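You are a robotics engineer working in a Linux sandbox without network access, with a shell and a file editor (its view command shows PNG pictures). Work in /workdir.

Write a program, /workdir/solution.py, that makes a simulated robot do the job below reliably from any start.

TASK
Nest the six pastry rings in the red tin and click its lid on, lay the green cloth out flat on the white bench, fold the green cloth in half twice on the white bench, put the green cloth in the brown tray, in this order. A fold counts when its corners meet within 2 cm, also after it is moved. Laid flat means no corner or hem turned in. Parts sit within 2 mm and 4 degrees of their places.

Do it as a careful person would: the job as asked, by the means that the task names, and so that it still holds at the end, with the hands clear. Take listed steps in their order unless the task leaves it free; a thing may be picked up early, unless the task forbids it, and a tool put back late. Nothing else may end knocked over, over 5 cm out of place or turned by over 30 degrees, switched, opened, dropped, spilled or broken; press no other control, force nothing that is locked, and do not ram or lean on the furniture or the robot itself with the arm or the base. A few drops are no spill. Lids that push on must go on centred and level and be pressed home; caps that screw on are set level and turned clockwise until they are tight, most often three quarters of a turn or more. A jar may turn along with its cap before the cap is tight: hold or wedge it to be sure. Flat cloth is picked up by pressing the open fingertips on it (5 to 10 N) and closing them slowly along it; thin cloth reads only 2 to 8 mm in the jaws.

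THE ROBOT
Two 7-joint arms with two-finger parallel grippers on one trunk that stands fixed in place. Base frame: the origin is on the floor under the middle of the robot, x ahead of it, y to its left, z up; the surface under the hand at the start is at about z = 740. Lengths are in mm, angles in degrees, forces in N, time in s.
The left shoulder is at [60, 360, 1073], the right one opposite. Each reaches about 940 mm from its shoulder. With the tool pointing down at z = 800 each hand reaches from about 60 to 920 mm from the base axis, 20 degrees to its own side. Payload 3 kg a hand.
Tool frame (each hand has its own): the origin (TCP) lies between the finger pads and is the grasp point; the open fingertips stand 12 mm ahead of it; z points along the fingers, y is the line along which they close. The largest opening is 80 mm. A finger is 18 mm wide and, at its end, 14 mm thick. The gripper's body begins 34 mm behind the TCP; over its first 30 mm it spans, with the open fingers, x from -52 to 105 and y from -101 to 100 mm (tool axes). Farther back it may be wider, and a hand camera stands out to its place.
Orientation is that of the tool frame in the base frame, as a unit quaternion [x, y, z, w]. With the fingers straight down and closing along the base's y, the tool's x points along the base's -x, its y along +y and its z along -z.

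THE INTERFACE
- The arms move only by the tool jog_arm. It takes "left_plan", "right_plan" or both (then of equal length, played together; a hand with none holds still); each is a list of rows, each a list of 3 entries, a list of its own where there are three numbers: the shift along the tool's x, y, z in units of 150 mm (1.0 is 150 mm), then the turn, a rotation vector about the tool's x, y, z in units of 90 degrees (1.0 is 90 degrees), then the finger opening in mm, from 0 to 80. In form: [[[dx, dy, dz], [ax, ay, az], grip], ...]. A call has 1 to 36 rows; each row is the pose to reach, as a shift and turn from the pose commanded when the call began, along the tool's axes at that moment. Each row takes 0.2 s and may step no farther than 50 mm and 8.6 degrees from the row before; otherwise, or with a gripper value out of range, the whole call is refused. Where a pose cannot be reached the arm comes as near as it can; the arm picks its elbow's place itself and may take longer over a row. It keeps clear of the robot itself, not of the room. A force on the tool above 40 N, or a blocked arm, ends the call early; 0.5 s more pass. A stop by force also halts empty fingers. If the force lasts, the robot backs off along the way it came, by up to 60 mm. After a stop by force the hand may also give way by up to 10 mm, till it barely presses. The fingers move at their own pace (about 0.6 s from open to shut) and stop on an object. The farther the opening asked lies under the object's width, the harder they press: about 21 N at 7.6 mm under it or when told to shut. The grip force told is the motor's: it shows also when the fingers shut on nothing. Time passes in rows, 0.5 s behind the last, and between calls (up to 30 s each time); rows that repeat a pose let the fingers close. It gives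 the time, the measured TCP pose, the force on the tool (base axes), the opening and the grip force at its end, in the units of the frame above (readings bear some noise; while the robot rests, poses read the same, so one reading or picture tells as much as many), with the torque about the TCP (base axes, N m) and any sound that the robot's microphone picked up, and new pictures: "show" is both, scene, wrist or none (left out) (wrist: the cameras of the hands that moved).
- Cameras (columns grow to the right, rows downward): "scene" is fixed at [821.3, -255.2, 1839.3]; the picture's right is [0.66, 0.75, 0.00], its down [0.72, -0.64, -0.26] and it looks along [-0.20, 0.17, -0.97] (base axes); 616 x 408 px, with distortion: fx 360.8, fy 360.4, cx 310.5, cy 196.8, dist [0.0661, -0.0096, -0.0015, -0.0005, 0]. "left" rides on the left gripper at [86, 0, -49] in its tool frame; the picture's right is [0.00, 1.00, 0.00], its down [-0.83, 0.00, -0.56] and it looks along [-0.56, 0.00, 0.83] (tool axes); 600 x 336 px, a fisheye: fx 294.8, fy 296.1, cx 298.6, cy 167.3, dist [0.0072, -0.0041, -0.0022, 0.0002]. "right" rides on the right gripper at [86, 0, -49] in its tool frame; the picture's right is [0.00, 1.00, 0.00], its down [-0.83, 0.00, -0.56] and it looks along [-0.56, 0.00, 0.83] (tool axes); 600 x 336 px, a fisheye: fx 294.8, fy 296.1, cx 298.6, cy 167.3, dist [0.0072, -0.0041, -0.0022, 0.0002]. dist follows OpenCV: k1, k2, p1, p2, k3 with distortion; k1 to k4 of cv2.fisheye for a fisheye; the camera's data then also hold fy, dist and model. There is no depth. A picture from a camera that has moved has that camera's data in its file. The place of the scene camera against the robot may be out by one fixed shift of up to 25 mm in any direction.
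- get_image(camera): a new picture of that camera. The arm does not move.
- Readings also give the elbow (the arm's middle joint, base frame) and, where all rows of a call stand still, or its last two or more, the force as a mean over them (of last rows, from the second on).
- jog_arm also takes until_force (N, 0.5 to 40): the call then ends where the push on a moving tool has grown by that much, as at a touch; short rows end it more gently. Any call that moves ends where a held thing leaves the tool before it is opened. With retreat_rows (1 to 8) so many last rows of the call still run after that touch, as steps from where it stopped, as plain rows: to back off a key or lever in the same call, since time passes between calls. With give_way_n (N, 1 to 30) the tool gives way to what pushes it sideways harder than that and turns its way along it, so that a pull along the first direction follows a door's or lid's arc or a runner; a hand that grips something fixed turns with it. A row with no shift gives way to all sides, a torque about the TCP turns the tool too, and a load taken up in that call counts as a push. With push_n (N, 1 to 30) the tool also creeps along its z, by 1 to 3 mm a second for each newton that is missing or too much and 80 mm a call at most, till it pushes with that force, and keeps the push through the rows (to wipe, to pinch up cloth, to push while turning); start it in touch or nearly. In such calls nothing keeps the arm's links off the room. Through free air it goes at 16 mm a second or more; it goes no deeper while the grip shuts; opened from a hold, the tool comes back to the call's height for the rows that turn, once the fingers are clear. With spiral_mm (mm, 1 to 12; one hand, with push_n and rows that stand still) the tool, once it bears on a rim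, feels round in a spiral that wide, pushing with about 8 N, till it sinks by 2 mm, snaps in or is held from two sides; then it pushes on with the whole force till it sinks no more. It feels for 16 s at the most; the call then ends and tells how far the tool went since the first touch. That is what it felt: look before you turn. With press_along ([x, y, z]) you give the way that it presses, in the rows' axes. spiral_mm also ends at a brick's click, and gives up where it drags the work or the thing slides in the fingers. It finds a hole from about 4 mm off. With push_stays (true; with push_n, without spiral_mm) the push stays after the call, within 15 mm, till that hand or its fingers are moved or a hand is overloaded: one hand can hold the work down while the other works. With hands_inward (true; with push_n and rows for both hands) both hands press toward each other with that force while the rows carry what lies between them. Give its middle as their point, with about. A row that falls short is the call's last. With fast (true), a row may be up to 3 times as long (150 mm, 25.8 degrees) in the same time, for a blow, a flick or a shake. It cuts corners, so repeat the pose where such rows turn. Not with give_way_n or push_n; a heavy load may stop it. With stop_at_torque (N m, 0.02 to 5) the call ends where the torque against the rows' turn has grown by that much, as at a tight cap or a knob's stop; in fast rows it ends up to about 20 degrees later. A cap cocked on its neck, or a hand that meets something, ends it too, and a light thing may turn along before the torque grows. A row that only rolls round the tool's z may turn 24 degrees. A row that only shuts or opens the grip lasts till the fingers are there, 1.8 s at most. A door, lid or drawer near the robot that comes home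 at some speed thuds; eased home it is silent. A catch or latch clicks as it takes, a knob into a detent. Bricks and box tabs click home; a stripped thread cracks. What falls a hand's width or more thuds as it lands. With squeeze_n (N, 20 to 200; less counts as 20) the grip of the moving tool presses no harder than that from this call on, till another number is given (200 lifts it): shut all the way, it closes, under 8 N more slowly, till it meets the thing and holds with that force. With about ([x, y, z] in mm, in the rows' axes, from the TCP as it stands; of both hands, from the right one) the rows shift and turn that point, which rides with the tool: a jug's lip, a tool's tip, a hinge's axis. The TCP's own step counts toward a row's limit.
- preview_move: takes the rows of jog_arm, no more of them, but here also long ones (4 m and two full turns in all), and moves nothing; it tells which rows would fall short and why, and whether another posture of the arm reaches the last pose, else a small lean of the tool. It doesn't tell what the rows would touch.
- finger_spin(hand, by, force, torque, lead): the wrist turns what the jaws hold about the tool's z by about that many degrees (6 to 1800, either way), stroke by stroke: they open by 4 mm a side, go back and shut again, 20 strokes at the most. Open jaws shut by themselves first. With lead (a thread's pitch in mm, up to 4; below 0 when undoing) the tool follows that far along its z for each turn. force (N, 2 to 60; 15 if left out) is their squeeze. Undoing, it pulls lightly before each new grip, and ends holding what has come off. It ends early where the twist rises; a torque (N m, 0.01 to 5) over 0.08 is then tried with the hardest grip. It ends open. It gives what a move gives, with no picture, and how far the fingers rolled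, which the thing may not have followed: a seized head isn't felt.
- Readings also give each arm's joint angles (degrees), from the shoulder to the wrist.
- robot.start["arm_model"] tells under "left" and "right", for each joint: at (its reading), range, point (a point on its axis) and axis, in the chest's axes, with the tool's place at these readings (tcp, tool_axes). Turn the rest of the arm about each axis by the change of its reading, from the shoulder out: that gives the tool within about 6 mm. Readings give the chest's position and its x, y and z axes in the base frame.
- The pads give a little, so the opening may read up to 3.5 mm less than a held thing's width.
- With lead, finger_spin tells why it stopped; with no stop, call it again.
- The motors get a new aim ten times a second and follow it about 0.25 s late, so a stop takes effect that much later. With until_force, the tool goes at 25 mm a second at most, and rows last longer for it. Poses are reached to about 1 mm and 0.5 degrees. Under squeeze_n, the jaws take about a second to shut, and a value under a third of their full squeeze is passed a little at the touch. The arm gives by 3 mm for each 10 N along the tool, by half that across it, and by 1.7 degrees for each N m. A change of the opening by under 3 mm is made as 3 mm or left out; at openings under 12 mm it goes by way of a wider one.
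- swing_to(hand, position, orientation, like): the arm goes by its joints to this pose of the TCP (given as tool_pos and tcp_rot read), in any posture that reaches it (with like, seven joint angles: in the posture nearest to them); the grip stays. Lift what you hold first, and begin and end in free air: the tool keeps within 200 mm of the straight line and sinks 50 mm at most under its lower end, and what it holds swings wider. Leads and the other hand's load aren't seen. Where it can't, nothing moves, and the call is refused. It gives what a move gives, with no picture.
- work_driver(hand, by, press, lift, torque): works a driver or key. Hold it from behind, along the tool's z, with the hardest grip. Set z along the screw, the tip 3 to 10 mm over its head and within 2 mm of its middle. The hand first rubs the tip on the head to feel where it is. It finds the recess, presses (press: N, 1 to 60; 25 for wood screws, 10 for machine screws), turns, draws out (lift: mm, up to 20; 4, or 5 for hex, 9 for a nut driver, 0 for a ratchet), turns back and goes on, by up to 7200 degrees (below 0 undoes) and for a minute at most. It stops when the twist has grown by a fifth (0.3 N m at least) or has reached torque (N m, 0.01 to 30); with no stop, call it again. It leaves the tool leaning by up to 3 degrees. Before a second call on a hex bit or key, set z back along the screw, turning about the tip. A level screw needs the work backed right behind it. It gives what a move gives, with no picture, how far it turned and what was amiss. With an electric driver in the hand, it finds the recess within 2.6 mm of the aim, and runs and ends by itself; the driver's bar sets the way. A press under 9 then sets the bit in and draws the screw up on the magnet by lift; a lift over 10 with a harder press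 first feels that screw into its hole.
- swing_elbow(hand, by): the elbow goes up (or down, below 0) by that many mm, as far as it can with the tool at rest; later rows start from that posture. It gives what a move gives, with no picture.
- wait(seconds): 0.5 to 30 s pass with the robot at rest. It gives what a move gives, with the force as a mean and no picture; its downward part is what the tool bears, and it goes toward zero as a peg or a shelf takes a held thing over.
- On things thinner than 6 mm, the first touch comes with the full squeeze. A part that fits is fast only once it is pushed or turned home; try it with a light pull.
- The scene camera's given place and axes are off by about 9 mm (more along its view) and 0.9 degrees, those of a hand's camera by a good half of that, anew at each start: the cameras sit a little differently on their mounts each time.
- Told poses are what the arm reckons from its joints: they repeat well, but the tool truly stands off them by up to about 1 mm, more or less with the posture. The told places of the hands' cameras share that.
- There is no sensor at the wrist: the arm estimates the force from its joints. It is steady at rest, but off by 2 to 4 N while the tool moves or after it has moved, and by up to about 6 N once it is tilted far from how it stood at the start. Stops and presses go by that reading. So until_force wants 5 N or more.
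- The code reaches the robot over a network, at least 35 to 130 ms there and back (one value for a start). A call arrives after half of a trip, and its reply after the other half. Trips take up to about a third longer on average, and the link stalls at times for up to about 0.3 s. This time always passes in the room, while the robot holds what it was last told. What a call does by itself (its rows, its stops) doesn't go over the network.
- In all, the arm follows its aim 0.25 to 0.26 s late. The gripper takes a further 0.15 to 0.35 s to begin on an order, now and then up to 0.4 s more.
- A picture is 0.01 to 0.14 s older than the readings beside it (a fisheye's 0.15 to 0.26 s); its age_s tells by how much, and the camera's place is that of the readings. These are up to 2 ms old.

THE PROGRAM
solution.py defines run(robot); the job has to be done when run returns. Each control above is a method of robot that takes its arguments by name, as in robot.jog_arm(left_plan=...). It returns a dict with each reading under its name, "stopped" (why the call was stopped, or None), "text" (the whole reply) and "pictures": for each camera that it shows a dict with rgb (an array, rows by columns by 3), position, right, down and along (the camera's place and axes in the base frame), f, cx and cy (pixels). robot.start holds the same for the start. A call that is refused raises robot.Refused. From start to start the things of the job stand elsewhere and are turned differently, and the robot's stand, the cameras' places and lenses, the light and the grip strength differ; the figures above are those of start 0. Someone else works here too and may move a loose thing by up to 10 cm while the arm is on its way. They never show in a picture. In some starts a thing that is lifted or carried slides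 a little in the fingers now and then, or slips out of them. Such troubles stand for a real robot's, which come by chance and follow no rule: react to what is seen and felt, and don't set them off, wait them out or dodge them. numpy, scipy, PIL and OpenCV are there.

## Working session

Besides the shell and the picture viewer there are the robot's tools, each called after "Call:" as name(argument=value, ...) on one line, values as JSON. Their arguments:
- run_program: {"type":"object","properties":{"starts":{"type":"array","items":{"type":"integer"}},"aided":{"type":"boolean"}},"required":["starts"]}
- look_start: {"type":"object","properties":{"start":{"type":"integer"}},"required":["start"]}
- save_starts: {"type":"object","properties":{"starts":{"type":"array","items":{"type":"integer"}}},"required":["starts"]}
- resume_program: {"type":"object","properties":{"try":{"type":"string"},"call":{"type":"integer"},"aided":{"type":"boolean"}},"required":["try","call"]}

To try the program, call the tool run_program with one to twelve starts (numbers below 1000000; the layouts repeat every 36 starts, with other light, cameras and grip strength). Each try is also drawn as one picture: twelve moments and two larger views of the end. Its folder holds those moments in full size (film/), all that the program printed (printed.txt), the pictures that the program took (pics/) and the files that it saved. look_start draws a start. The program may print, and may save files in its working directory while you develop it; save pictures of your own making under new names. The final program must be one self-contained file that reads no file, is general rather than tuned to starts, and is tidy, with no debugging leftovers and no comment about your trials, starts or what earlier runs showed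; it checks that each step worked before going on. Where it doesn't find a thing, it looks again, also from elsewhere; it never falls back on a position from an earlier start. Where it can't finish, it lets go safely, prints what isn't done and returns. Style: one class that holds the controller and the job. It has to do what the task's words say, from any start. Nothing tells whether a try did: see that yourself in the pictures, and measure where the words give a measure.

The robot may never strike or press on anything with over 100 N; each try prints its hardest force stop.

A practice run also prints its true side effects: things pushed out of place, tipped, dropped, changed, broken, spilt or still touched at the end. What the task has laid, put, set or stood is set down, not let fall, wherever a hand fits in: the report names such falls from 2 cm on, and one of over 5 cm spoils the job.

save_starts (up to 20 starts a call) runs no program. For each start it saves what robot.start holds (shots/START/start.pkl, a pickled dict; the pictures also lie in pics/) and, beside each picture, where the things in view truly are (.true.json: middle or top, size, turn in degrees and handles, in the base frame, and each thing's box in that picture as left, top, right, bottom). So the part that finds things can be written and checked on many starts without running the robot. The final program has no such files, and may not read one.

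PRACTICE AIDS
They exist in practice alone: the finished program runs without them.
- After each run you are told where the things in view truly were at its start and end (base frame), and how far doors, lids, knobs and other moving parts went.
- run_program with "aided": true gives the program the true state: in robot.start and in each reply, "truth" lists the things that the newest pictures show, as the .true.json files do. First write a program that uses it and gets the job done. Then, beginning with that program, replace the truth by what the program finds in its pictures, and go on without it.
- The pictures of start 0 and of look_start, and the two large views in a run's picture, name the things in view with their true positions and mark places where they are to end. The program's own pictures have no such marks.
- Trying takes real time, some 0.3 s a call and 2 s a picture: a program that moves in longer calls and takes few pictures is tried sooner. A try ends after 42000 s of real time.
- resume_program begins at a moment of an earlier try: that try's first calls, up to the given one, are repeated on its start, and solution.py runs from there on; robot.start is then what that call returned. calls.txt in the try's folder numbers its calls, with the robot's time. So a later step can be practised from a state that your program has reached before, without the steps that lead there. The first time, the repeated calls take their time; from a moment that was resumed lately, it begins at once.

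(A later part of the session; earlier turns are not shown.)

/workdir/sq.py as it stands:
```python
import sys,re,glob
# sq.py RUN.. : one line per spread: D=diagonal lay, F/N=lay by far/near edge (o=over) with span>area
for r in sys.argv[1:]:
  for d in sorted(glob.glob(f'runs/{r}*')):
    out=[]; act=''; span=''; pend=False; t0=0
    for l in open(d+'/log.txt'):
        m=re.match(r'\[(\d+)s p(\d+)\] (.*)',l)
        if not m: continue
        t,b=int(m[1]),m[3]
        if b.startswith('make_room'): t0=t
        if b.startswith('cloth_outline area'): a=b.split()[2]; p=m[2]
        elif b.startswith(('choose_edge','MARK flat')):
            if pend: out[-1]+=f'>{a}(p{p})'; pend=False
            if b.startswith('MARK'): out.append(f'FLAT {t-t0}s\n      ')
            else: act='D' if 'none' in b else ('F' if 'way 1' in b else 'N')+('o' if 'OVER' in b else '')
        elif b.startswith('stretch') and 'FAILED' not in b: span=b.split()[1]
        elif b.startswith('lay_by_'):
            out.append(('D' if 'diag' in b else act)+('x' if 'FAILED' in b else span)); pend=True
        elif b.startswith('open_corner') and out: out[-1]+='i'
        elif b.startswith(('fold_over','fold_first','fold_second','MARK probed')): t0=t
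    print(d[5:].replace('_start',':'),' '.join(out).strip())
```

Call:
run_program(starts=[236,237,238,239,240,241,242,243,244,245,246,247], aided=false)

```text
start 236: the program crashed; ended at 1581 s after 732 calls; force stops 0; side effects: none; picture: runs/125_start236/film.png
truly, at the start (base frame, mm): red tin middle [645.0, 94.0, 750.0], turned 160.0 degrees; purple pastry ring middle [436.0, 301.0, 755.0], turned 23.0 degrees; green pastry ring middle [372.0, 75.0, 755.0], turned 27.0 degrees; yellow pastry ring middle [430.0, 224.0, 755.0], turned 91.0 degrees; orange pastry ring middle [733.0, 418.0, 755.0], turned -99.0 degrees; pink pastry ring middle [517.0, 147.0, 755.0], turned -69.0 degrees; teal pastry ring middle [449.0, 30.0, 755.0], turned 144.0 degrees; red tin lid middle [598.0, 259.0, 764.0], turned -134.0 degrees; green cloth middle [616.0, -155.0, 762.0], its own corners [[570.0, -39.0, 741.0], [661.0, -99.0, 741.0], [663.0, -171.0, 769.0], [502.0, -227.0, 742.0]], 21% lying open; white bench top [660.0, -110.0, 740.0], turned -90.0 degrees; shift tray top [520.0, -510.0, 744.0], turned -90.0 degrees; brown tray middle [520.0, -510.0, 755.0], turned -90.0 degrees
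truly, at the end (base frame, mm): red tin middle [731.0, 443.0, 750.0], turned 160.0 degrees; red tin lid middle [731.0, 443.0, 774.0], turned -149.0 degrees; green cloth middle [501.0, -24.0, 745.0], its own corners [[652.0, 87.0, 742.0], [353.0, 228.0, 746.0], [707.0, -97.0, 745.0], [441.0, -278.0, 760.0]], 53% lying open; white bench top [660.0, -110.0, 740.0], turned -90.0 degrees; shift tray top [520.0, -510.0, 744.0], turned -90.0 degrees; brown tray middle [520.0, -510.0, 755.0], turned -90.0 degrees
Traceback (most recent call last):
  File "solution.py", line 2474, in run
    try: s.do()
         ~~~~^^
  File "solution.py", line 2303, in do
    step()
    ~~~~^^
  File "solution.py", line 2275, in cloth_to_tray
    points, stack = self.fold_cloth()
                    ~~~~~~~~~~~~~~~^^
  File "solution.py", line 2220, in fold_cloth
    points = self.spread(afresh)
  File "solution.py", line 2349, in g
    try: r=f(s,*a,**k)
           ~^^^^^^^^^^
  File "solution.py", line 2043, in spread
    points = self.see_cloth()
  File "solution.py", line 2447, in see_cloth
    if s.state['clock']>getattr(s,'limit',1500): raise RuntimeError('dev time limit')
                                                 ^^^^^^^^^^^^^^^^^^^^^^^^^^^^^^^^^^^^
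RuntimeError: dev time limit

start 237: the program crashed; ended at 1518 s after 777 calls; force stops 0; side effects: none; picture: runs/125_start237/film.png
truly, at the start (base frame, mm): red tin middle [842.0, 90.0, 750.0], turned 51.0 degrees; purple pastry ring middle [725.0, 106.0, 755.0], turned 154.0 degrees; green pastry ring middle [540.0, 228.0, 755.0], turned -112.0 degrees; yellow pastry ring middle [695.0, 237.0, 755.0], turned -121.0 degrees; orange pastry ring middle [674.0, 316.0, 755.0], turned -17.0 degrees; pink pastry ring middle [509.0, 431.0, 755.0], turned 89.0 degrees; teal pastry ring middle [697.0, 38.0, 755.0], turned 180.0 degrees; red tin lid middle [666.0, 442.0, 764.0], turned -80.0 degrees; green cloth middle [649.0, -112.0, 762.0], its own corners [[615.0, 12.0, 744.0], [708.0, -68.0, 741.0], [680.0, -162.0, 772.0], [604.0, -194.0, 776.0]], 21% lying open; white bench top [760.0, -110.0, 740.0], turned -90.0 degrees; shift tray top [620.0, -510.0, 744.0], turned -90.0 degrees; brown tray middle [620.0, -510.0, 755.0], turned -90.0 degrees
truly, at the end (base frame, mm): red tin middle [731.0, 441.0, 750.0], turned 51.0 degrees; red tin lid middle [731.0, 441.0, 774.0], turned 62.0 degrees; green cloth middle [626.0, 30.0, 742.0], its own corners [[760.0, -240.0, 741.0], [479.0, -187.0, 751.0], [478.0, 298.0, 748.0], [823.0, 244.0, 747.0]], 91% lying open; white bench top [760.0, -110.0, 740.0], turned -90.0 degrees; shift tray top [620.0, -510.0, 744.0], turned -90.0 degrees; brown tray middle [620.0, -510.0, 755.0], turned -90.0 degrees
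Traceback (most recent call last):
  File "solution.py", line 2474, in run
    try: s.do()
         ~~~~^^
  File "solution.py", line 2303, in do
    step()
    ~~~~^^
  File "solution.py", line 2275, in cloth_to_tray
    points, stack = self.fold_cloth()
                    ~~~~~~~~~~~~~~~^^
  File "solution.py", line 2220, in fold_cloth
    points = self.spread(afresh)
  File "solution.py", line 2349, in g
    try: r=f(s,*a,**k)
           ~^^^^^^^^^^
  File "solution.py", line 2043, in spread
    points = self.see_cloth()
  File "solution.py", line 2447, in see_cloth
    if s.state['clock']>getattr(s,'limit',1500): raise RuntimeError('dev time limit')
                                                 ^^^^^^^^^^^^^^^^^^^^^^^^^^^^^^^^^^^^
RuntimeError: dev time limit

start 238: the program ran to its end; ended at 1535 s after 759 calls; force stops 2, the hardest at 53 N; side effects: none; picture: runs/125_start238/film.png
truly, at the start (base frame, mm): red tin middle [503.0, 194.0, 750.0], turned 45.0 degrees; purple pastry ring middle [414.0, 324.0, 755.0], turned 25.0 degrees; green pastry ring middle [650.0, 71.0, 755.0], turned 79.0 degrees; yellow pastry ring middle [521.0, 435.0, 755.0], turned -141.0 degrees; orange pastry ring middle [432.0, 441.0, 755.0], turned 52.0 degrees; pink pastry ring middle [508.0, 64.0, 755.0], turned -120.0 degrees; teal pastry ring middle [613.0, 252.0, 755.0], turned 89.0 degrees; red tin lid middle [711.0, 371.0, 764.0], turned 74.0 degrees; green cloth middle [590.0, -193.0, 760.0], its own corners [[497.0, -97.0, 741.0], [613.0, -99.0, 741.0], [645.0, -190.0, 779.0], [543.0, -330.0, 741.0]], 25% lying open; white bench top [660.0, -110.0, 740.0], turned -90.0 degrees; shift tray top [520.0, -510.0, 744.0], turned -90.0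 degrees; brown tray middle [520.0, -510.0, 755.0], turned -90.0 degrees
truly, at the end (base frame, mm): red tin middle [504.0, 195.0, 750.0], turned 45.0 degrees; red tin lid middle [504.0, 195.0, 774.0], turned 54.0 degrees; green cloth middle [532.0, -509.0, 748.0], its own corners [[660.0, -441.0, 756.0], [659.0, -438.0, 745.0], [658.0, -438.0, 749.0], [658.0, -428.0, 745.0]], 26% lying open; white bench top [660.0, -110.0, 740.0], turned -90.0 degrees; shift tray top [519.0, -510.0, 744.0], turned -90.0 degrees; brown tray middle [519.0, -510.0, 755.0], turned -90.0 degrees
Not done well: the corners of the folded cloth seem to lie over 2 cm apart.

start 239: the program crashed; ended at 1538 s after 702 calls; force stops 2, the hardest at 50 N; side effects: none; picture: runs/125_start239/film.png
truly, at the start (base frame, mm): red tin middle [653.0, 78.0, 750.0], turned -141.0 degrees; purple pastry ring middle [511.0, 112.0, 755.0], turned -65.0 degrees; green pastry ring middle [445.0, 261.0, 755.0], turned 145.0 degrees; yellow pastry ring middle [311.0, 108.0, 755.0], turned 58.0 degrees; orange pastry ring middle [453.0, 441.0, 755.0], turned -171.0 degrees; pink pastry ring middle [404.0, 105.0, 755.0], turned 164.0 degrees; teal pastry ring middle [474.0, 380.0, 755.0], turned 134.0 degrees; red tin lid middle [701.0, 330.0, 764.0], turned 68.0 degrees; green cloth middle [545.0, -115.0, 762.0], its own corners [[467.0, -8.0, 741.0], [582.0, -54.0, 741.0], [603.0, -134.0, 771.0], [484.0, -214.0, 741.0]], 25% lying open; white bench top [610.0, -60.0, 740.0], turned -90.0 degrees; shift tray top [470.0, -460.0, 744.0], turned -90.0 degrees; brown tray middle [470.0, -460.0, 755.0], turned -90.0 degrees
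truly, at the end (base frame, mm): red tin middle [729.0, 492.0, 750.0], turned -141.0 degrees; red tin lid middle [729.0, 492.0, 774.0], turned 47.0 degrees; green cloth middle [550.0, 103.0, 745.0], its own corners [[681.0, 316.0, 752.0], [424.0, 292.0, 741.0], [382.0, -139.0, 746.0], [713.0, -103.0, 741.0]], 79% lying open; white bench top [610.0, -60.0, 740.0], turned -90.0 degrees; shift tray top [470.0, -460.0, 744.0], turned -90.0 degrees; brown tray middle [470.0, -460.0, 755.0], turned -90.0 degrees
Traceback (most recent call last):
  File "solution.py", line 2474, in run
    try: s.do()
         ~~~~^^
  File "solution.py", line 2303, in do
    step()
    ~~~~^^
  File "solution.py", line 2275, in cloth_to_tray
    points, stack = self.fold_cloth()
                    ~~~~~~~~~~~~~~~^^
  File "solution.py", line 2220, in fold_cloth
    points = self.spread(afresh)
  File "solution.py", line 2349, in g
    try: r=f(s,*a,**k)
           ~^^^^^^^^^^
  File "solution.py", line 2043, in spread
    points = self.see_cloth()
  File "solution.py", line 2447, in see_cloth
    if s.state['clock']>getattr(s,'limit',1500): raise RuntimeError('dev time limit')
                                                 ^^^^^^^^^^^^^^^^^^^^^^^^^^^^^^^^^^^^
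RuntimeError: dev time limit

start 240: the program crashed; ended at 1520 s after 724 calls; force stops 0; side effects: none; picture: runs/125_start240/film.png
truly, at the start (base frame, mm): red tin middle [705.0, 387.0, 750.0], turned 61.0 degrees; purple pastry ring middle [441.0, 262.0, 755.0], turned 55.0 degrees; green pastry ring middle [772.0, 179.0, 755.0], turned 164.0 degrees; yellow pastry ring middle [529.0, 190.0, 755.0], turned 125.0 degrees; orange pastry ring middle [397.0, 180.0, 755.0], turned -8.0 degrees; pink pastry ring middle [577.0, 449.0, 755.0], turned -113.0 degrees; teal pastry ring middle [434.0, 384.0, 755.0], turned -71.0 degrees; red tin lid middle [496.0, 87.0, 764.0], turned -87.0 degrees; green cloth middle [661.0, -130.0, 759.0], its own corners [[602.0, -9.0, 741.0], [709.0, -49.0, 741.0], [708.0, -155.0, 766.0], [608.0, -265.0, 741.0]], 27% lying open; white bench top [710.0, -60.0, 740.0], turned -90.0 degrees; shift tray top [570.0, -460.0, 744.0], turned -90.0 degrees; brown tray middle [570.0, -460.0, 755.0], turned -90.0 degrees
truly, at the end (base frame, mm): red tin middle [730.0, 491.0, 750.0], turned 61.0 degrees; red tin lid middle [730.0, 491.0, 774.0], turned -52.0 degrees; green cloth middle [596.0, 73.0, 743.0], its own corners [[784.0, 299.0, 745.0], [481.0, 309.0, 741.0], [415.0, -170.0, 741.0], [762.0, -156.0, 751.0]], 89% lying open; white bench top [710.0, -60.0, 740.0], turned -90.0 degrees; shift tray top [570.0, -460.0, 744.0], turned -90.0 degrees; brown tray middle [570.0, -460.0, 755.0], turned -90.0 degrees
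Traceback (most recent call last):
  File "solution.py", line 2474, in run
    try: s.do()
         ~~~~^^
  File "solution.py", line 2303, in do
    step()
    ~~~~^^
  File "solution.py", line 2275, in cloth_to_tray
    points, stack = self.fold_cloth()
                    ~~~~~~~~~~~~~~~^^
  File "solution.py", line 2220, in fold_cloth
    points = self.spread(afresh)
  File "solution.py", line 2349, in g
    try: r=f(s,*a,**k)
           ~^^^^^^^^^^
  File "solution.py", line 2043, in spread
    points = self.see_cloth()
  File "solution.py", line 2447, in see_cloth
    if s.state['clock']>getattr(s,'limit',1500): raise RuntimeError('dev time limit')
                                                 ^^^^^^^^^^^^^^^^^^^^^^^^^^^^^^^^^^^^
RuntimeError: dev time limit

start 241: the program crashed; ended at 1628 s after 767 calls; force stops 1, the hardest at 60 N; side effects: none; picture: runs/125_start241/film.png
truly, at the start (base frame, mm): red tin middle [382.0, 335.0, 750.0], turned -20.0 degrees; purple pastry ring middle [524.0, 542.0, 755.0], turned 37.0 degrees; green pastry ring middle [607.0, 235.0, 755.0], turned -15.0 degrees; yellow pastry ring middle [649.0, 418.0, 755.0], turned 37.0 degrees; orange pastry ring middle [506.0, 276.0, 755.0], turned -171.0 degrees; pink pastry ring middle [505.0, 176.0, 755.0], turned -79.0 degrees; teal pastry ring middle [397.0, 207.0, 755.0], turned -130.0 degrees; red tin lid middle [704.0, 138.0, 764.0], turned 177.0 degrees; green cloth middle [612.0, -39.0, 762.0], its own corners [[576.0, 83.0, 741.0], [676.0, 43.0, 741.0], [665.0, -49.0, 759.0], [508.0, -156.0, 745.0]], 25% lying open; white bench top [660.0, -10.0, 740.0], turned -90.0 degrees; shift tray top [520.0, -410.0, 744.0], turned -90.0 degrees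; brown tray middle [520.0, -410.0, 755.0], turned -90.0 degrees
truly, at the end (base frame, mm): red tin middle [732.0, 543.0, 750.0], turned -20.0 degrees; red tin lid middle [732.0, 543.0, 774.0], turned -168.0 degrees; green cloth middle [518.0, 51.0, 743.0], its own corners [[455.0, -264.0, 741.0], [688.0, -19.0, 746.0], [421.0, 351.0, 753.0], [698.0, 157.0, 743.0]], 57% lying open; white bench top [660.0, -10.0, 740.0], turned -90.0 degrees; shift tray top [520.0, -410.0, 744.0], turned -90.0 degrees; brown tray middle [520.0, -410.0, 755.0], turned -90.0 degrees
Traceback (most recent call last):
  File "solution.py", line 2474, in run
    try: s.do()
         ~~~~^^
  File "solution.py", line 2303, in do
    step()
    ~~~~^^
  File "solution.py", line 2275, in cloth_to_tray
    points, stack = self.fold_cloth()
                    ~~~~~~~~~~~~~~~^^
  File "solution.py", line 2220, in fold_cloth
    points = self.spread(afresh)
  File "solution.py", line 2349, in g
    try: r=f(s,*a,**k)
           ~^^^^^^^^^^
  File "solution.py", line 2043, in spread
    points = self.see_cloth()
  File "solution.py", line 2447, in see_cloth
    if s.state['clock']>getattr(s,'limit',1500): raise RuntimeError('dev time limit')
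                                                 ^^^^^^^^^^^^^^^^^^^^^^^^^^^^^^^^^^^^
RuntimeError: dev time limit

start 242: the program crashed; ended at 1512 s after 698 calls; force stops 0; side effects: none; picture: runs/125_start242/film.png
truly, at the start (base frame, mm): red tin middle [620.0, 66.0, 750.0], turned -136.0 degrees; purple pastry ring middle [370.0, 247.0, 755.0], turned -86.0 degrees; green pastry ring middle [378.0, 425.0, 755.0], turned 129.0 degrees; yellow pastry ring middle [426.0, 131.0, 755.0], turned -138.0 degrees; orange pastry ring middle [639.0, 377.0, 755.0], turned 84.0 degrees; pink pastry ring middle [333.0, 333.0, 755.0], turned 12.0 degrees; teal pastry ring middle [434.0, 349.0, 755.0], turned 164.0 degrees; red tin lid middle [732.0, 119.0, 764.0], turned 106.0 degrees; green cloth middle [502.0, -156.0, 762.0], its own corners [[449.0, -40.0, 741.0], [541.0, -93.0, 741.0], [560.0, -193.0, 769.0], [427.0, -215.0, 756.0]], 23% lying open; white bench top [610.0, -60.0, 740.0], turned -90.0 degrees; shift tray top [470.0, -460.0, 744.0], turned -90.0 degrees; brown tray middle [470.0, -460.0, 755.0], turned -90.0 degrees
truly, at the end (base frame, mm): red tin middle [730.0, 493.0, 750.0], turned -135.0 degrees; red tin lid middle [730.0, 493.0, 774.0], turned 104.0 degrees; green cloth middle [585.0, 78.0, 743.0], its own corners [[462.0, -151.0, 744.0], [731.0, -156.0, 757.0], [770.0, 313.0, 750.0], [438.0, 310.0, 741.0]], 91% lying open; white bench top [610.0, -60.0, 740.0], turned -90.0 degrees; shift tray top [470.0, -460.0, 744.0], turned -90.0 degrees; brown tray middle [470.0, -460.0, 755.0], turned -90.0 degrees
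Traceback (most recent call last):
  File "solution.py", line 2474, in run
    try: s.do()
         ~~~~^^
  File "solution.py", line 2303, in do
    step()
    ~~~~^^
  File "solution.py", line 2275, in cloth_to_tray
    points, stack = self.fold_cloth()
                    ~~~~~~~~~~~~~~~^^
  File "solution.py", line 2220, in fold_cloth
    points = self.spread(afresh)
  File "solution.py", line 2349, in g
    try: r=f(s,*a,**k)
           ~^^^^^^^^^^
  File "solution.py", line 2043, in spread
    points = self.see_cloth()
  File "solution.py", line 2447, in see_cloth
    if s.state['clock']>getattr(s,'limit',1500): raise RuntimeError('dev time limit')
                                                 ^^^^^^^^^^^^^^^^^^^^^^^^^^^^^^^^^^^^
RuntimeError: dev time limit

start 243: the program crashed; ended at 1521 s after 728 calls; force stops 0; side effects: none; picture: runs/125_start243/film.png
truly, at the start (base frame, mm): red tin middle [520.0, 266.0, 750.0], turned -20.0 degrees; purple pastry ring middle [623.0, 287.0, 755.0], turned 5.0 degrees; green pastry ring middle [376.0, 264.0, 755.0], turned -67.0 degrees; yellow pastry ring middle [446.0, 400.0, 755.0], turned -130.0 degrees; orange pastry ring middle [666.0, 416.0, 755.0], turned 42.0 degrees; pink pastry ring middle [537.0, 479.0, 755.0], turned 57.0 degrees; teal pastry ring middle [601.0, 146.0, 755.0], turned 48.0 degrees; red tin lid middle [747.0, 204.0, 764.0], turned -171.0 degrees; green cloth middle [585.0, -74.0, 760.0], its own corners [[497.0, 20.0, 741.0], [618.0, -23.0, 741.0], [642.0, -65.0, 760.0], [502.0, -171.0, 742.0]], 22% lying open; white bench top [660.0, -10.0, 740.0], turned -90.0 degrees; shift tray top [520.0, -410.0, 744.0], turned -90.0 degrees; brown tray middle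 [520.0, -410.0, 755.0], turned -90.0 degrees
truly, at the end (base frame, mm): red tin middle [731.0, 544.0, 750.0], turned -21.0 degrees; red tin lid middle [731.0, 544.0, 774.0], turned -171.0 degrees; green cloth middle [598.0, 55.0, 742.0], its own corners [[447.0, 294.0, 741.0], [741.0, 281.0, 741.0], [767.0, -195.0, 741.0], [414.0, -177.0, 741.0]], 95% lying open; white bench top [660.0, -10.0, 740.0], turned -90.0 degrees; shift tray top [520.0, -410.0, 744.0], turned -90.0 degrees; brown tray middle [520.0, -410.0, 755.0], turned -90.0 degrees
Traceback (most recent call last):
  File "solution.py", line 2474, in run
    try: s.do()
         ~~~~^^
  File "solution.py", line 2303, in do
    step()
    ~~~~^^
  File "solution.py", line 2275, in cloth_to_tray
    points, stack = self.fold_cloth()
                    ~~~~~~~~~~~~~~~^^
  File "solution.py", line 2220, in fold_cloth
    points = self.spread(afresh)
  File "solution.py", line 2349, in g
    try: r=f(s,*a,**k)
           ~^^^^^^^^^^
  File "solution.py", line 2043, in spread
    points = self.see_cloth()
  File "solution.py", line 2447, in see_cloth
    if s.state['clock']>getattr(s,'limit',1500): raise RuntimeError('dev time limit')
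                                                 ^^^^^^^^^^^^^^^^^^^^^^^^^^^^^^^^^^^^
RuntimeError: dev time limit

start 244: the program crashed; ended at 1582 s after 717 calls; force stops 0; side effects: none; picture: runs/125_start244/film.png
truly, at the start (base frame, mm): red tin middle [381.0, 181.0, 750.0], turned -67.0 degrees; purple pastry ring middle [424.0, 448.0, 755.0], turned 142.0 degrees; green pastry ring middle [488.0, 117.0, 755.0], turned -179.0 degrees; yellow pastry ring middle [546.0, 493.0, 755.0], turned 10.0 degrees; orange pastry ring middle [502.0, 213.0, 755.0], turned 118.0 degrees; pink pastry ring middle [596.0, 158.0, 755.0], turned -27.0 degrees; teal pastry ring middle [486.0, 377.0, 755.0], turned 167.0 degrees; red tin lid middle [731.0, 213.0, 764.0], turned -155.0 degrees; green cloth middle [690.0, -23.0, 759.0], its own corners [[606.0, 88.0, 741.0], [717.0, 71.0, 741.0], [737.0, -57.0, 770.0], [658.0, -157.0, 741.0]], 25% lying open; white bench top [710.0, -10.0, 740.0], turned -90.0 degrees; shift tray top [570.0, -410.0, 744.0], turned -90.0 degrees; brown tray middle [570.0, -410.0, 755.0], turned -90.0 degrees
truly, at the end (base frame, mm): red tin middle [731.0, 540.0, 750.0], turned -66.0 degrees; red tin lid middle [731.0, 540.0, 774.0], turned -171.0 degrees; green cloth middle [511.0, 66.0, 743.0], its own corners [[424.0, -233.0, 750.0], [674.0, -44.0, 750.0], [472.0, 381.0, 744.0], [689.0, 131.0, 756.0]], 56% lying open; white bench top [710.0, -10.0, 740.0], turned -90.0 degrees; shift tray top [570.0, -410.0, 744.0], turned -90.0 degrees; brown tray middle [570.0, -410.0, 755.0], turned -90.0 degrees
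Traceback (most recent call last):
  File "solution.py", line 2474, in run
    try: s.do()
         ~~~~^^
  File "solution.py", line 2303, in do
    step()
    ~~~~^^
  File "solution.py", line 2275, in cloth_to_tray
    points, stack = self.fold_cloth()
                    ~~~~~~~~~~~~~~~^^
  File "solution.py", line 2220, in fold_cloth
    points = self.spread(afresh)
  File "solution.py", line 2349, in g
    try: r=f(s,*a,**k)
           ~^^^^^^^^^^
  File "solution.py", line 2043, in spread
    points = self.see_cloth()
  File "solution.py", line 2447, in see_cloth
    if s.state['clock']>getattr(s,'limit',1500): raise RuntimeError('dev time limit')
                                                 ^^^^^^^^^^^^^^^^^^^^^^^^^^^^^^^^^^^^
RuntimeError: dev time limit

start 245: the program crashed; ended at 1510 s after 716 calls; force stops 0; side effects: none; picture: runs/125_start245/film.png
truly, at the start (base frame, mm): red tin middle [688.0, 227.0, 750.0], turned 86.0 degrees; purple pastry ring middle [662.0, 561.0, 755.0], turned -71.0 degrees; green pastry ring middle [334.0, 392.0, 755.0], turned 96.0 degrees; yellow pastry ring middle [457.0, 358.0, 755.0], turned 174.0 degrees; orange pastry ring middle [329.0, 123.0, 755.0], turned 46.0 degrees; pink pastry ring middle [360.0, 457.0, 755.0], turned 30.0 degrees; teal pastry ring middle [408.0, 249.0, 755.0], turned -74.0 degrees; red tin lid middle [698.0, 420.0, 764.0], turned 34.0 degrees; green cloth middle [489.0, 3.0, 763.0], its own corners [[417.0, 110.0, 741.0], [538.0, 64.0, 741.0], [563.0, 5.0, 765.0], [398.0, -8.0, 800.0]], 20% lying open; white bench top [610.0, 40.0, 740.0], turned -90.0 degrees; shift tray top [470.0, -360.0, 744.0], turned -90.0 degrees; brown tray middle [470.0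, -360.0, 755.0], turned -90.0 degrees
truly, at the end (base frame, mm): red tin lid middle [730.0, 592.0, 774.0], turned 17.0 degrees; green cloth middle [560.0, 67.0, 742.0], its own corners [[405.0, 326.0, 741.0], [751.0, 292.0, 750.0], [702.0, -195.0, 750.0], [377.0, -131.0, 752.0]], 95% lying open; white bench top [610.0, 40.0, 740.0], turned -90.0 degrees; shift tray top [470.0, -360.0, 744.0], turned -90.0 degrees; brown tray middle [470.0, -360.0, 755.0], turned -90.0 degrees
Traceback (most recent call last):
  File "solution.py", line 2474, in run
    try: s.do()
         ~~~~^^
  File "solution.py", line 2303, in do
    step()
    ~~~~^^
  File "solution.py", line 2275, in cloth_to_tray
    points, stack = self.fold_cloth()
                    ~~~~~~~~~~~~~~~^^
  File "solution.py", line 2220, in fold_cloth
    points = self.spread(afresh)
  File "solution.py", line 2349, in g
    try: r=f(s,*a,**k)
           ~^^^^^^^^^^
  File "solution.py", line 2043, in spread
    points = self.see_cloth()
  File "solution.py", line 2447, in see_cloth
    if s.state['clock']>getattr(s,'limit',1500): raise RuntimeError('dev time limit')
                                                 ^^^^^^^^^^^^^^^^^^^^^^^^^^^^^^^^^^^^
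RuntimeError: dev time limit

start 246: the program crashed; ended at 1654 s after 746 calls; force stops 0; side effects: none; picture: runs/125_start246/film.png
truly, at the start (base frame, mm): red tin middle [715.0, 437.0, 750.0], turned 98.0 degrees; purple pastry ring middle [603.0, 327.0, 755.0], turned 84.0 degrees; green pastry ring middle [693.0, 311.0, 755.0], turned -96.0 degrees; yellow pastry ring middle [634.0, 28.0, 755.0], turned -144.0 degrees; orange pastry ring middle [507.0, 212.0, 755.0], turned -19.0 degrees; pink pastry ring middle [584.0, 420.0, 755.0], turned -41.0 degrees; teal pastry ring middle [710.0, 21.0, 755.0], turned 37.0 degrees; red tin lid middle [863.0, 238.0, 764.0], turned 41.0 degrees; green cloth middle [702.0, -144.0, 763.0], its own corners [[665.0, -18.0, 741.0], [754.0, -98.0, 741.0], [753.0, -175.0, 761.0], [626.0, -223.0, 759.0]], 20% lying open; white bench top [760.0, -110.0, 740.0], turned -90.0 degrees; shift tray top [620.0, -510.0, 744.0], turned -90.0 degrees; brown tray middle [620.0, -510.0, 755.0], turned -90.0 degrees
truly, at the end (base frame, mm): red tin middle [715.0, 438.0, 750.0], turned 98.0 degrees; red tin lid middle [715.0, 438.0, 774.0], turned -138.0 degrees; green cloth middle [555.0, 54.0, 745.0], its own corners [[741.0, -48.0, 741.0], [436.0, -225.0, 741.0], [723.0, 115.0, 753.0], [490.0, 354.0, 759.0]], 56% lying open; white bench top [760.0, -110.0, 740.0], turned -90.0 degrees; shift tray top [623.0, -511.0, 744.0], turned -90.0 degrees; brown tray middle [623.0, -511.0, 755.0], turned -90.0 degrees
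Traceback (most recent call last):
  File "solution.py", line 2474, in run
    try: s.do()
         ~~~~^^
  File "solution.py", line 2303, in do
    step()
    ~~~~^^
  File "solution.py", line 2275, in cloth_to_tray
    points, stack = self.fold_cloth()
                    ~~~~~~~~~~~~~~~^^
  File "solution.py", line 2220, in fold_cloth
    points = self.spread(afresh)
  File "solution.py", line 2349, in g
    try: r=f(s,*a,**k)
           ~^^^^^^^^^^
  File "solution.py", line 2043, in spread
    points = self.see_cloth()
  File "solution.py", line 2447, in see_cloth
    if s.state['clock']>getattr(s,'limit',1500): raise RuntimeError('dev time limit')
                                                 ^^^^^^^^^^^^^^^^^^^^^^^^^^^^^^^^^^^^
RuntimeError: dev time limit

start 247: the program crashed; ended at 1500 s after 745 calls; force stops 1, the hardest at 46 N; side effects: none; picture: runs/125_start247/film.png
truly, at the start (base frame, mm): red tin middle [768.0, 213.0, 750.0], turned 151.0 degrees; purple pastry ring middle [633.0, 281.0, 755.0], turned 65.0 degrees; green pastry ring middle [480.0, 381.0, 755.0], turned 46.0 degrees; yellow pastry ring middle [441.0, 467.0, 755.0], turned -27.0 degrees; orange pastry ring middle [413.0, 303.0, 755.0], turned 173.0 degrees; pink pastry ring middle [424.0, 189.0, 755.0], turned 12.0 degrees; teal pastry ring middle [610.0, 108.0, 755.0], turned -171.0 degrees; red tin lid middle [714.0, 92.0, 764.0], turned 172.0 degrees; green cloth middle [557.0, -54.0, 759.0], its own corners [[461.0, 36.0, 741.0], [581.0, 21.0, 741.0], [619.0, -39.0, 747.0], [495.0, -157.0, 741.0]], 23% lying open; white bench top [660.0, -10.0, 740.0], turned -90.0 degrees; shift tray top [520.0, -410.0, 744.0], turned -90.0 degrees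; brown tray middle [520.0, -410.0, 755.0], turned -90.0 degrees
truly, at the end (base frame, mm): red tin middle [730.0, 542.0, 750.0], turned 152.0 degrees; red tin lid middle [730.0, 542.0, 774.0], turned 179.0 degrees; green cloth middle [606.0, 62.0, 742.0], its own corners [[439.0, 314.0, 746.0], [783.0, 291.0, 741.0], [728.0, -185.0, 741.0], [418.0, -161.0, 750.0]], 96% lying open; white bench top [660.0, -10.0, 740.0], turned -90.0 degrees; shift tray top [520.0, -410.0, 744.0], turned -90.0 degrees; brown tray middle [520.0, -410.0, 755.0], turned -90.0 degrees
Traceback (most recent call last):
  File "solution.py", line 2474, in run
    try: s.do()
         ~~~~^^
  File "solution.py", line 2303, in do
    step()
    ~~~~^^
  File "solution.py", line 2275, in cloth_to_tray
    points, stack = self.fold_cloth()
                    ~~~~~~~~~~~~~~~^^
  File "solution.py", line 2220, in fold_cloth
    points = self.spread(afresh)
  File "solution.py", line 2349, in g
    try: r=f(s,*a,**k)
           ~^^^^^^^^^^
  File "solution.py", line 2043, in spread
    points = self.see_cloth()
  File "solution.py", line 2447, in see_cloth
    if s.state['clock']>getattr(s,'limit',1500): raise RuntimeError('dev time limit')
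                                                 ^^^^^^^^^^^^^^^^^^^^^^^^^^^^^^^^^^^^
RuntimeError: dev time limit
```

```bash
cd /workdir && ls && python3 sq.py 125 2>&1 | head -80; for d in runs/125_start*; do echo == $d; grep "MARK\|FAILED\|stow\|lies_folded\|END real" $d/log.txt | cut -c1-160 | head -30; done
```

```text
__pycache__
build.sh
bv.py
cv.py
dev
dump.py
fl.py
fr.py
fv.py
gv.py
hv.py
iv.py
kv.py
mb.py
mc.py
mm.py
mont.py
mv.py
mz.py
mz2.py
pics
pk.py
rc.py
runs
shots
sl.py
solution.py
sq.py
src
start0
sv.py
tl.sh
view
125:236 D479>93(p61) F350>146(p67) N392>153(p71) D565>95(p74) F386ii>168(p82) N432i>167(p87) No413>135(p91) Nx D464>56(p98) D564
125:237 D564>100(p92) F432i>171(p98) Fo431i>142(p102) F431i>91(p124) D564>96(p127) F402i>156(p134) N432
125:238 D563>99(p49) F393>165(p55) N414>89(p76) D564>96(p80) F392i>162(p88) N431i>170(p93) No432>142(p97) N432i
125:239 D511>96(p50) Fx Dx>24(p56) Dx D563>85(p66) F392i>159(p74) N393ii>163(p80) D565>95(p83) F389>145(p89) N353
125:240 D564>103(p52) F432i>165(p59) Fo411>141(p62) F431>45(p90) D564>93(p94) F404>152(p100) N406i>164(p105) D564>92(p108) F400i
125:241 D565>97(p55) F397>164(p61) N433>46(p88) D565>98(p93) F434>165(p99) N431>46(p126) Dx D565
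125:242 D526>100(p54) F431ii>156(p62) N401i>45(p90) D464>56(p97) D563>91(p101) F404ii
125:243 D564>96(p50) F432>45(p80) D523>89(p85) F433i>150(p92) Fo432>128(p95) F403>164(p99) N432i>173(p103) F432i>169(p108) N431
125:244 D564>98(p47) F407>162(p53) N432>87(p74) Dx D524>94(p86) F410i>164(p93) Fo431>141(p96) F407i>152(p101) Fo403>132(p104) D564
125:245 D563>94(p48) F383>145(p54) N400>160(p58) D516>90(p62) F409>153(p68) N391i>89(p92) D544>99(p96) F406>163(p102) N431i>167(p107) No430>139(p111) N431
125:246 D565>104(p51) F430>89(p75) Dx>46(p78) D564>98(p87) F432>46(p128) Dx D564
125:247 D511>92(p73) F405>136(p79) N356>144(p82) D534>96(p85) F408>165(p91) N430>87(p113) D565>104(p117) F432>158(p123) N412
== runs/125_start236
[137s p23] nest_ring FAILED the orange ring slipped
[1271s p93] lay FAILED the cloth slipped
[1271s p93] lay_by_edge FAILED the cloth slipped
[1581s p100] END real 7918 7918
== runs/125_start237
[292s p47] nest_ring FAILED the green ring did not go into its seat
[334s p54] nest_ring FAILED the green ring did not go into its seat
[511s p78] close_tin FAILED the lid slipped
[1111s p109] inspect MARK 1 est 0 P 1.00 [[472,296,741]]
[1121s p112] inspect MARK -1 est 0 P 1.00 [[827,288,744]]
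[1220s p120] inspect MARK 1 est 24 P 0.00 [[468,124,742],[473,104,752]]
[1231s p123] inspect MARK -1 est 38 P 0.04 [[821,142,743],[801,120,749]]
   lies_folded 1 False mid [651.7   6.2] ax 3 L [359.4 353.8] B [255.5 255. ] rough 8 blunt 4
[1231s p123] check_corners FAILED the corners of the cloth do not meet
[1231s p123] fold_twice FAILED the corners of the cloth do not meet
[1518s p136] END real 5798 5798
== runs/125_start238
[548s p61] inspect MARK 1 est 0 P 1.00 [[426,287,753]]
[558s p64] inspect MARK -1 est 0 P 1.00 [[769,298,745]]
[658s p72] inspect MARK 1 est 8 P 0.99 [[411,102,742],[407,103,748]]
[668s p75] inspect MARK -1 est 22 P 0.09 [[761,127,743],[746,129,757]]
   lies_folded 1 True mid [591.1  -4.4] ax 4 L [362.4 358.4] B [246.8 246.3] rough 6 blunt 9
[668s p75] check_corners FAILED the corners of the cloth do not meet
[668s p75] fold_twice FAILED the corners of the cloth do not meet
[1212s p106] inspect MARK 1 est 0 P 1.00 [[435,308,754]]
[1222s p109] inspect MARK -1 est 0 P 1.00 [[787,308,746]]
[1326s p117] inspect MARK 1 est 10 P 1.00 [[436,128,742],[438,132,750]]
[1336s p120] inspect MARK -1 est 11 P 1.00 [[792,140,742],[789,135,748]]
   lies_folded 1 True mid [616.8  13.6] ax 1 L [358.6 355.4] B [244.  248.2] rough 2 blunt 3
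[1336s p120] check_corners MARK 1.00 left 1582
[1423s p126] inspect MARK 1 est 20 P 0.58 [[436,131,741],[441,134,743],[441,132,745],[448,138,755]]
   lies_folded 2 True mid [525.4  12.2] ax 90 L [247.6 255.3] B [186.6 183.5] rough 6 blunt 9
[1423s p126] check_corners MARK 0.58 left 1412
[1483s p132] stow 
[1490s p135] inspect right MARK 1 est 22 P 0.28 [[661,-170,742],[664,-165,743],[670,-168,745],[676,-160,751]]
[1490s p135] check_corners MARK 0.28 left 1364
[1534s p138] END real 6750 6750
== runs/125_start239
[584s p54] lay_by_edge FAILED the cloth slipped
[632s p55] trail FAILED the cloth slipped
[632s p55] lay_by_diagonal FAILED the cloth slipped
[809s p60] stretch FAILED the cloth slipped
[809s p60] lay_by_diagonal FAILED the cloth slipped
[1538s p91] END real 8161 8161
== runs/125_start240
[752s p69] inspect MARK 1 est 0 P 1.00 [[436,323,748]]
[762s p72] inspect MARK -1 est 0 P 1.00 [[786,317,743]]
[853s p80] inspect MARK 1 est 8 P 1.00 [[437,144,742],[441,142,748]]
[863s p83] inspect MARK -1 est 10 P 1.00 [[790,133,742],[787,131,751]]
   lies_folded 1 True mid [609.1  15.2] ax -2 L [358.2 354.5] B [245.3 242.5] rough 3 blunt 5
[863s p83] check_corners MARK 1.00 left 2210
[952s p89] inspect MARK 1 est 20 P 0.46 [[440,143,743],[443,144,745],[441,142,747],[452,146,758]]
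   lies_folded 2 True mid [516.1  16.8] ax 86 L [248.4 250.8] B [177.7 181.3] rough 4 blunt 6
[952s p89] check_corners FAILED the corners of the cloth do not meet
[952s p89] fold_twice FAILED the corners of the cloth do not meet
[1520s p114] END real 7040 7040
== runs/125_start241
[622s p67] inspect MARK 1 est 0 P 1.00 [[429,302,742]]
[632s p70] inspect MARK -1 est 0 P 1.00 [[780,290,742]]
[719s p78] inspect MARK 1 est 6 P 1.00 [[406,140,742],[405,139,745]]
[729s p81] inspect MARK -1 est 16 P 1.00 [[758,140,741],[744,142,749]]
   lies_folded 1 True mid [581.1  16.9] ax 0 L [361.8 359.3] B [246.5 244.8] rough 6 blunt 6
[729s p81] check_corners MARK 1.00 left 2410
[826s p87] inspect MARK 1 est 25 P 0.01 [[405,141,742],[407,139,744],[414,136,746],[420,136,761]]
   lies_folded 2 True mid [492.9  15.2] ax 89 L [248.1 250.3] B [185.1 183. ] rough 4 blunt 6
[826s p87] check_corners FAILED the corners of the cloth do not meet
[826s p87] fold_twice FAILED the corners of the cloth do not meet
[1181s p105] inspect MARK 1 est 0 P 1.00 [[442,323,751]]
[1191s p108] inspect MARK -1 est 0 P 1.00 [[789,319,744]]
[1286s p116] inspect MARK 1 est 12 P 0.98 [[424,112,741],[421,123,743]]
[1296s p119] inspect MARK -1 est 16 P 0.99 [[769,116,742],[754,116,748]]
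   lies_folded 1 True mid [595.7  -5.6] ax -0 L [358.1 354.2] B [242.1 247.6] rough 6 blunt 5
[1296s p119] check_corners MARK 0.98 left 1533
[1384s p125] inspect MARK 1 est 25 P 0.00 [[406,110,742],[420,120,743],[410,99,745],[424,100,752]]
   lies_folded 2 True mid [500.9  -4.8] ax -88 L [249.5 250.9] B [182.3 185.8] rough 4 blunt 8
[1384s p125] check_corners FAILED the corners of the cloth do not meet
[1384s p125] fold_twice FAILED the corners of the cloth do not meet
[1485s p129] stretch FAILED the cloth slipped
[1485s p129] lay_by_diagonal FAILED the cloth slipped
[1628s p132] END real 7878 7878
== runs/125_start242
[251s p40] close_tin FAILED the lid slipped
[756s p69] inspect MARK 1 est 0 P 1.00 [[405,309,751]]
[766s p72] inspect MARK -1 est 0 P 1.00 [[752,288,742]]
[861s p80] inspect MARK 1 est 17 P 0.94 [[378,138,743],[383,139,758]]
[871s p83] inspect MARK -1 est 16 P 1.00 [[730,132,742],[715,132,748]]
   lies_folded 1 True mid [547.8  13.3] ax -1 L [358.2 352.1] B [242.8 245.4] rough 4 blunt 6
[871s p83] check_corners MARK 0.94 left 2257
[959s p89] inspect MARK 1 est 23 P 0.09 [[375,139,742],[382,140,744],[376,143,746],[389,143,753]]
   lies_folded 2 True mid [455.2  17.2] ax 87 L [246.8 250.9] B [186.1 177.6] rough 5 blunt 8
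[959s p89] check_corners FAILED the corners of the cloth do not meet
[959s p89] fold_twice FAILED the corners of the cloth do not meet
[1512s p107] END real 7370 7370
== runs/125_start243
[573s p59] inspect MARK 1 est 0 P 1.00 [[441,327,742]]
[583s p62] inspect MARK -1 est 0 P 1.00 [[775,314,745]]
[676s p70] inspect MARK 1 est 17 P 0.82 [[414,123,742],[404,122,755]]
[686s p73] inspect MARK -1 est 9 P 1.00 [[759,129,741],[758,127,744]]
   lies_folded 1 True mid [578.3   3.8] ax 1 L [357.9 356.9] B [242.7 244.2] rough 6 blunt 5
[686s p73] check_corners MARK 0.82 left 2653
[779s p79] inspect MARK 1 est 26 P 0.03 [[413,123,743],[409,122,746],[411,122,748],[426,126,762]]
   lies_folded 2 True mid [488.4  -1.2] ax 86 L [245.6 250.8] B [182.6 179. ] rough 4 blunt 6
[779s p79] check_corners FAILED the corners of the cloth do not meet
[779s p79] fold_twice FAILED the corners of the cloth do not meet
[1520s p110] END real 6887 6887
== runs/125_start244
[593s p59] inspect MARK 1 est 0 P 1.00 [[429,313,742]]
[602s p62] inspect MARK -1 est 0 P 1.00 [[780,319,742]]
[695s p70] inspect MARK 1 est 30 P 0.00 [[450,117,742],[471,136,746]]
[705s p73] inspect MARK -1 est 19 P 0.80 [[805,126,741],[791,137,748]]
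   lies_folded 1 True mid [629.   11.1] ax -0 L [360.8 354.1] B [242.7 248.8] rough 15 blunt 18
[705s p73] check_corners FAILED the corners of the cloth do not meet
[705s p73] fold_twice FAILED the corners of the cloth do not meet
[996s p83] lay_by_diagonal FAILED the cloth is tangled
[1582s p106] END real 7988 7988
== runs/125_start245
[915s p77] inspect MARK 1 est 0 P 1.00 [[402,311,742]]
[924s p80] inspect MARK -1 est 0 P 1.00 [[747,269,750]]
[1030s p88] inspect MARK 1 est 7 P 0.99 [[378,172,742],[377,174,744]]
[1039s p91] inspect MARK -1 est 24 P 0.02 [[708,133,743],[726,119,750]]
   lies_folded 1 True mid [535.5  25.6] ax -8 L [359.6 359.1] B [250.2 242.5] rough 6 blunt 7
[1039s p91] check_corners FAILED the corners of the cloth do not meet
[1039s p91] fold_twice FAILED the corners of the cloth do not meet
[1510s p113] END real 7072 7072
== runs/125_start246
[531s p60] inspect MARK 1 est 0 P 1.00 [[477,285,748]]
[542s p63] inspect MARK -1 est 0 P 1.00 [[826,287,743]]
[644s p71] inspect MARK 1 est 10 P 0.92 [[456,85,741],[446,86,743]]
[655s p74] inspect MARK -1 est 22 P 0.16 [[810,110,742],[793,114,755]]
   lies_folded 1 True mid [633. -23.] ax 4 L [354.9 369.6] B [246.5 244.5] rough 4 blunt 9
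[655s p74] check_corners FAILED the corners of the cloth do not meet
[655s p74] fold_twice FAILED the corners of the cloth do not meet
[735s p77] trail FAILED the cloth slipped
[735s p77] lay_by_diagonal FAILED the cloth slipped
[1116s p96] inspect MARK 1 est 0 P 1.00 [[496,324,742]]
[1126s p99] inspect MARK -1 est 0 P 1.00 [[842,289,744]]
[1227s p107] inspect MARK 1 est 9 P 1.00 [[462,143,742],[462,139,750]]
[1238s p110] inspect MARK -1 est 13 P 1.00 [[813,123,742],[806,120,752]]
   lies_folded 1 True mid [624.9   7.9] ax -4 L [359.1 358.4] B [244.6 244.8] rough 4 blunt 7
[1238s p110] check_corners MARK 1.00 left 1635
[1323s p116] inspect MARK 1 est 20 P 0.53 [[465,139,742],[465,136,744],[451,135,746],[453,140,755]]
   lies_folded 2 True mid [534.1  13.2] ax 86 L [252.  248.7] B [185.3 181.2] rough 4 blunt 5
[1323s p116] check_corners MARK 0.53 left 1490
[1388s p121] stow 
[1394s p124] inspect right MARK 1 est 29 P 0.00 [[665,-182,742],[661,-189,743],[642,-196,745],[646,-194,753]]
[1394s p124] check_corners FAILED the corners of the cloth do not meet
[1534s p132] stretch FAILED the cloth slipped
[1534s p132] lay_by_diagonal FAILED the cloth slipped
[1654s p135] END real 7938 7938
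== runs/125_start247
[77s p15] nest_ring FAILED the teal ring slipped
[220s p35] nest_ring FAILED the yellow ring slipped
[343s p55] close_tin FAILED the lid slipped
[362s p59] close_tin FAILED the lid slipped
[1104s p98] inspect MARK 1 est 0 P 1.00 [[436,323,746]]
[1114s p101] inspect MARK -1 est 0 P 1.00 [[786,293,746]]
[1208s p109] inspect MARK 1 est 9 P 1.00 [[394,156,742],[393,152,749]]
[1218s p112] inspect MARK -1 est 35 P 0.00 [[746,145,743],[713,138,750]]
   lies_folded 1 True mid [561.9  28.7] ax -1 L [362.4 359.1] B [237.1 249.5] rough 6 blunt 8
[1218s p112] check_corners FAILED the corners of the cloth do not meet
[1218s p112] fold_twice FAILED the corners of the cloth do not meet
[1500s p125] END real 6684 6684
```

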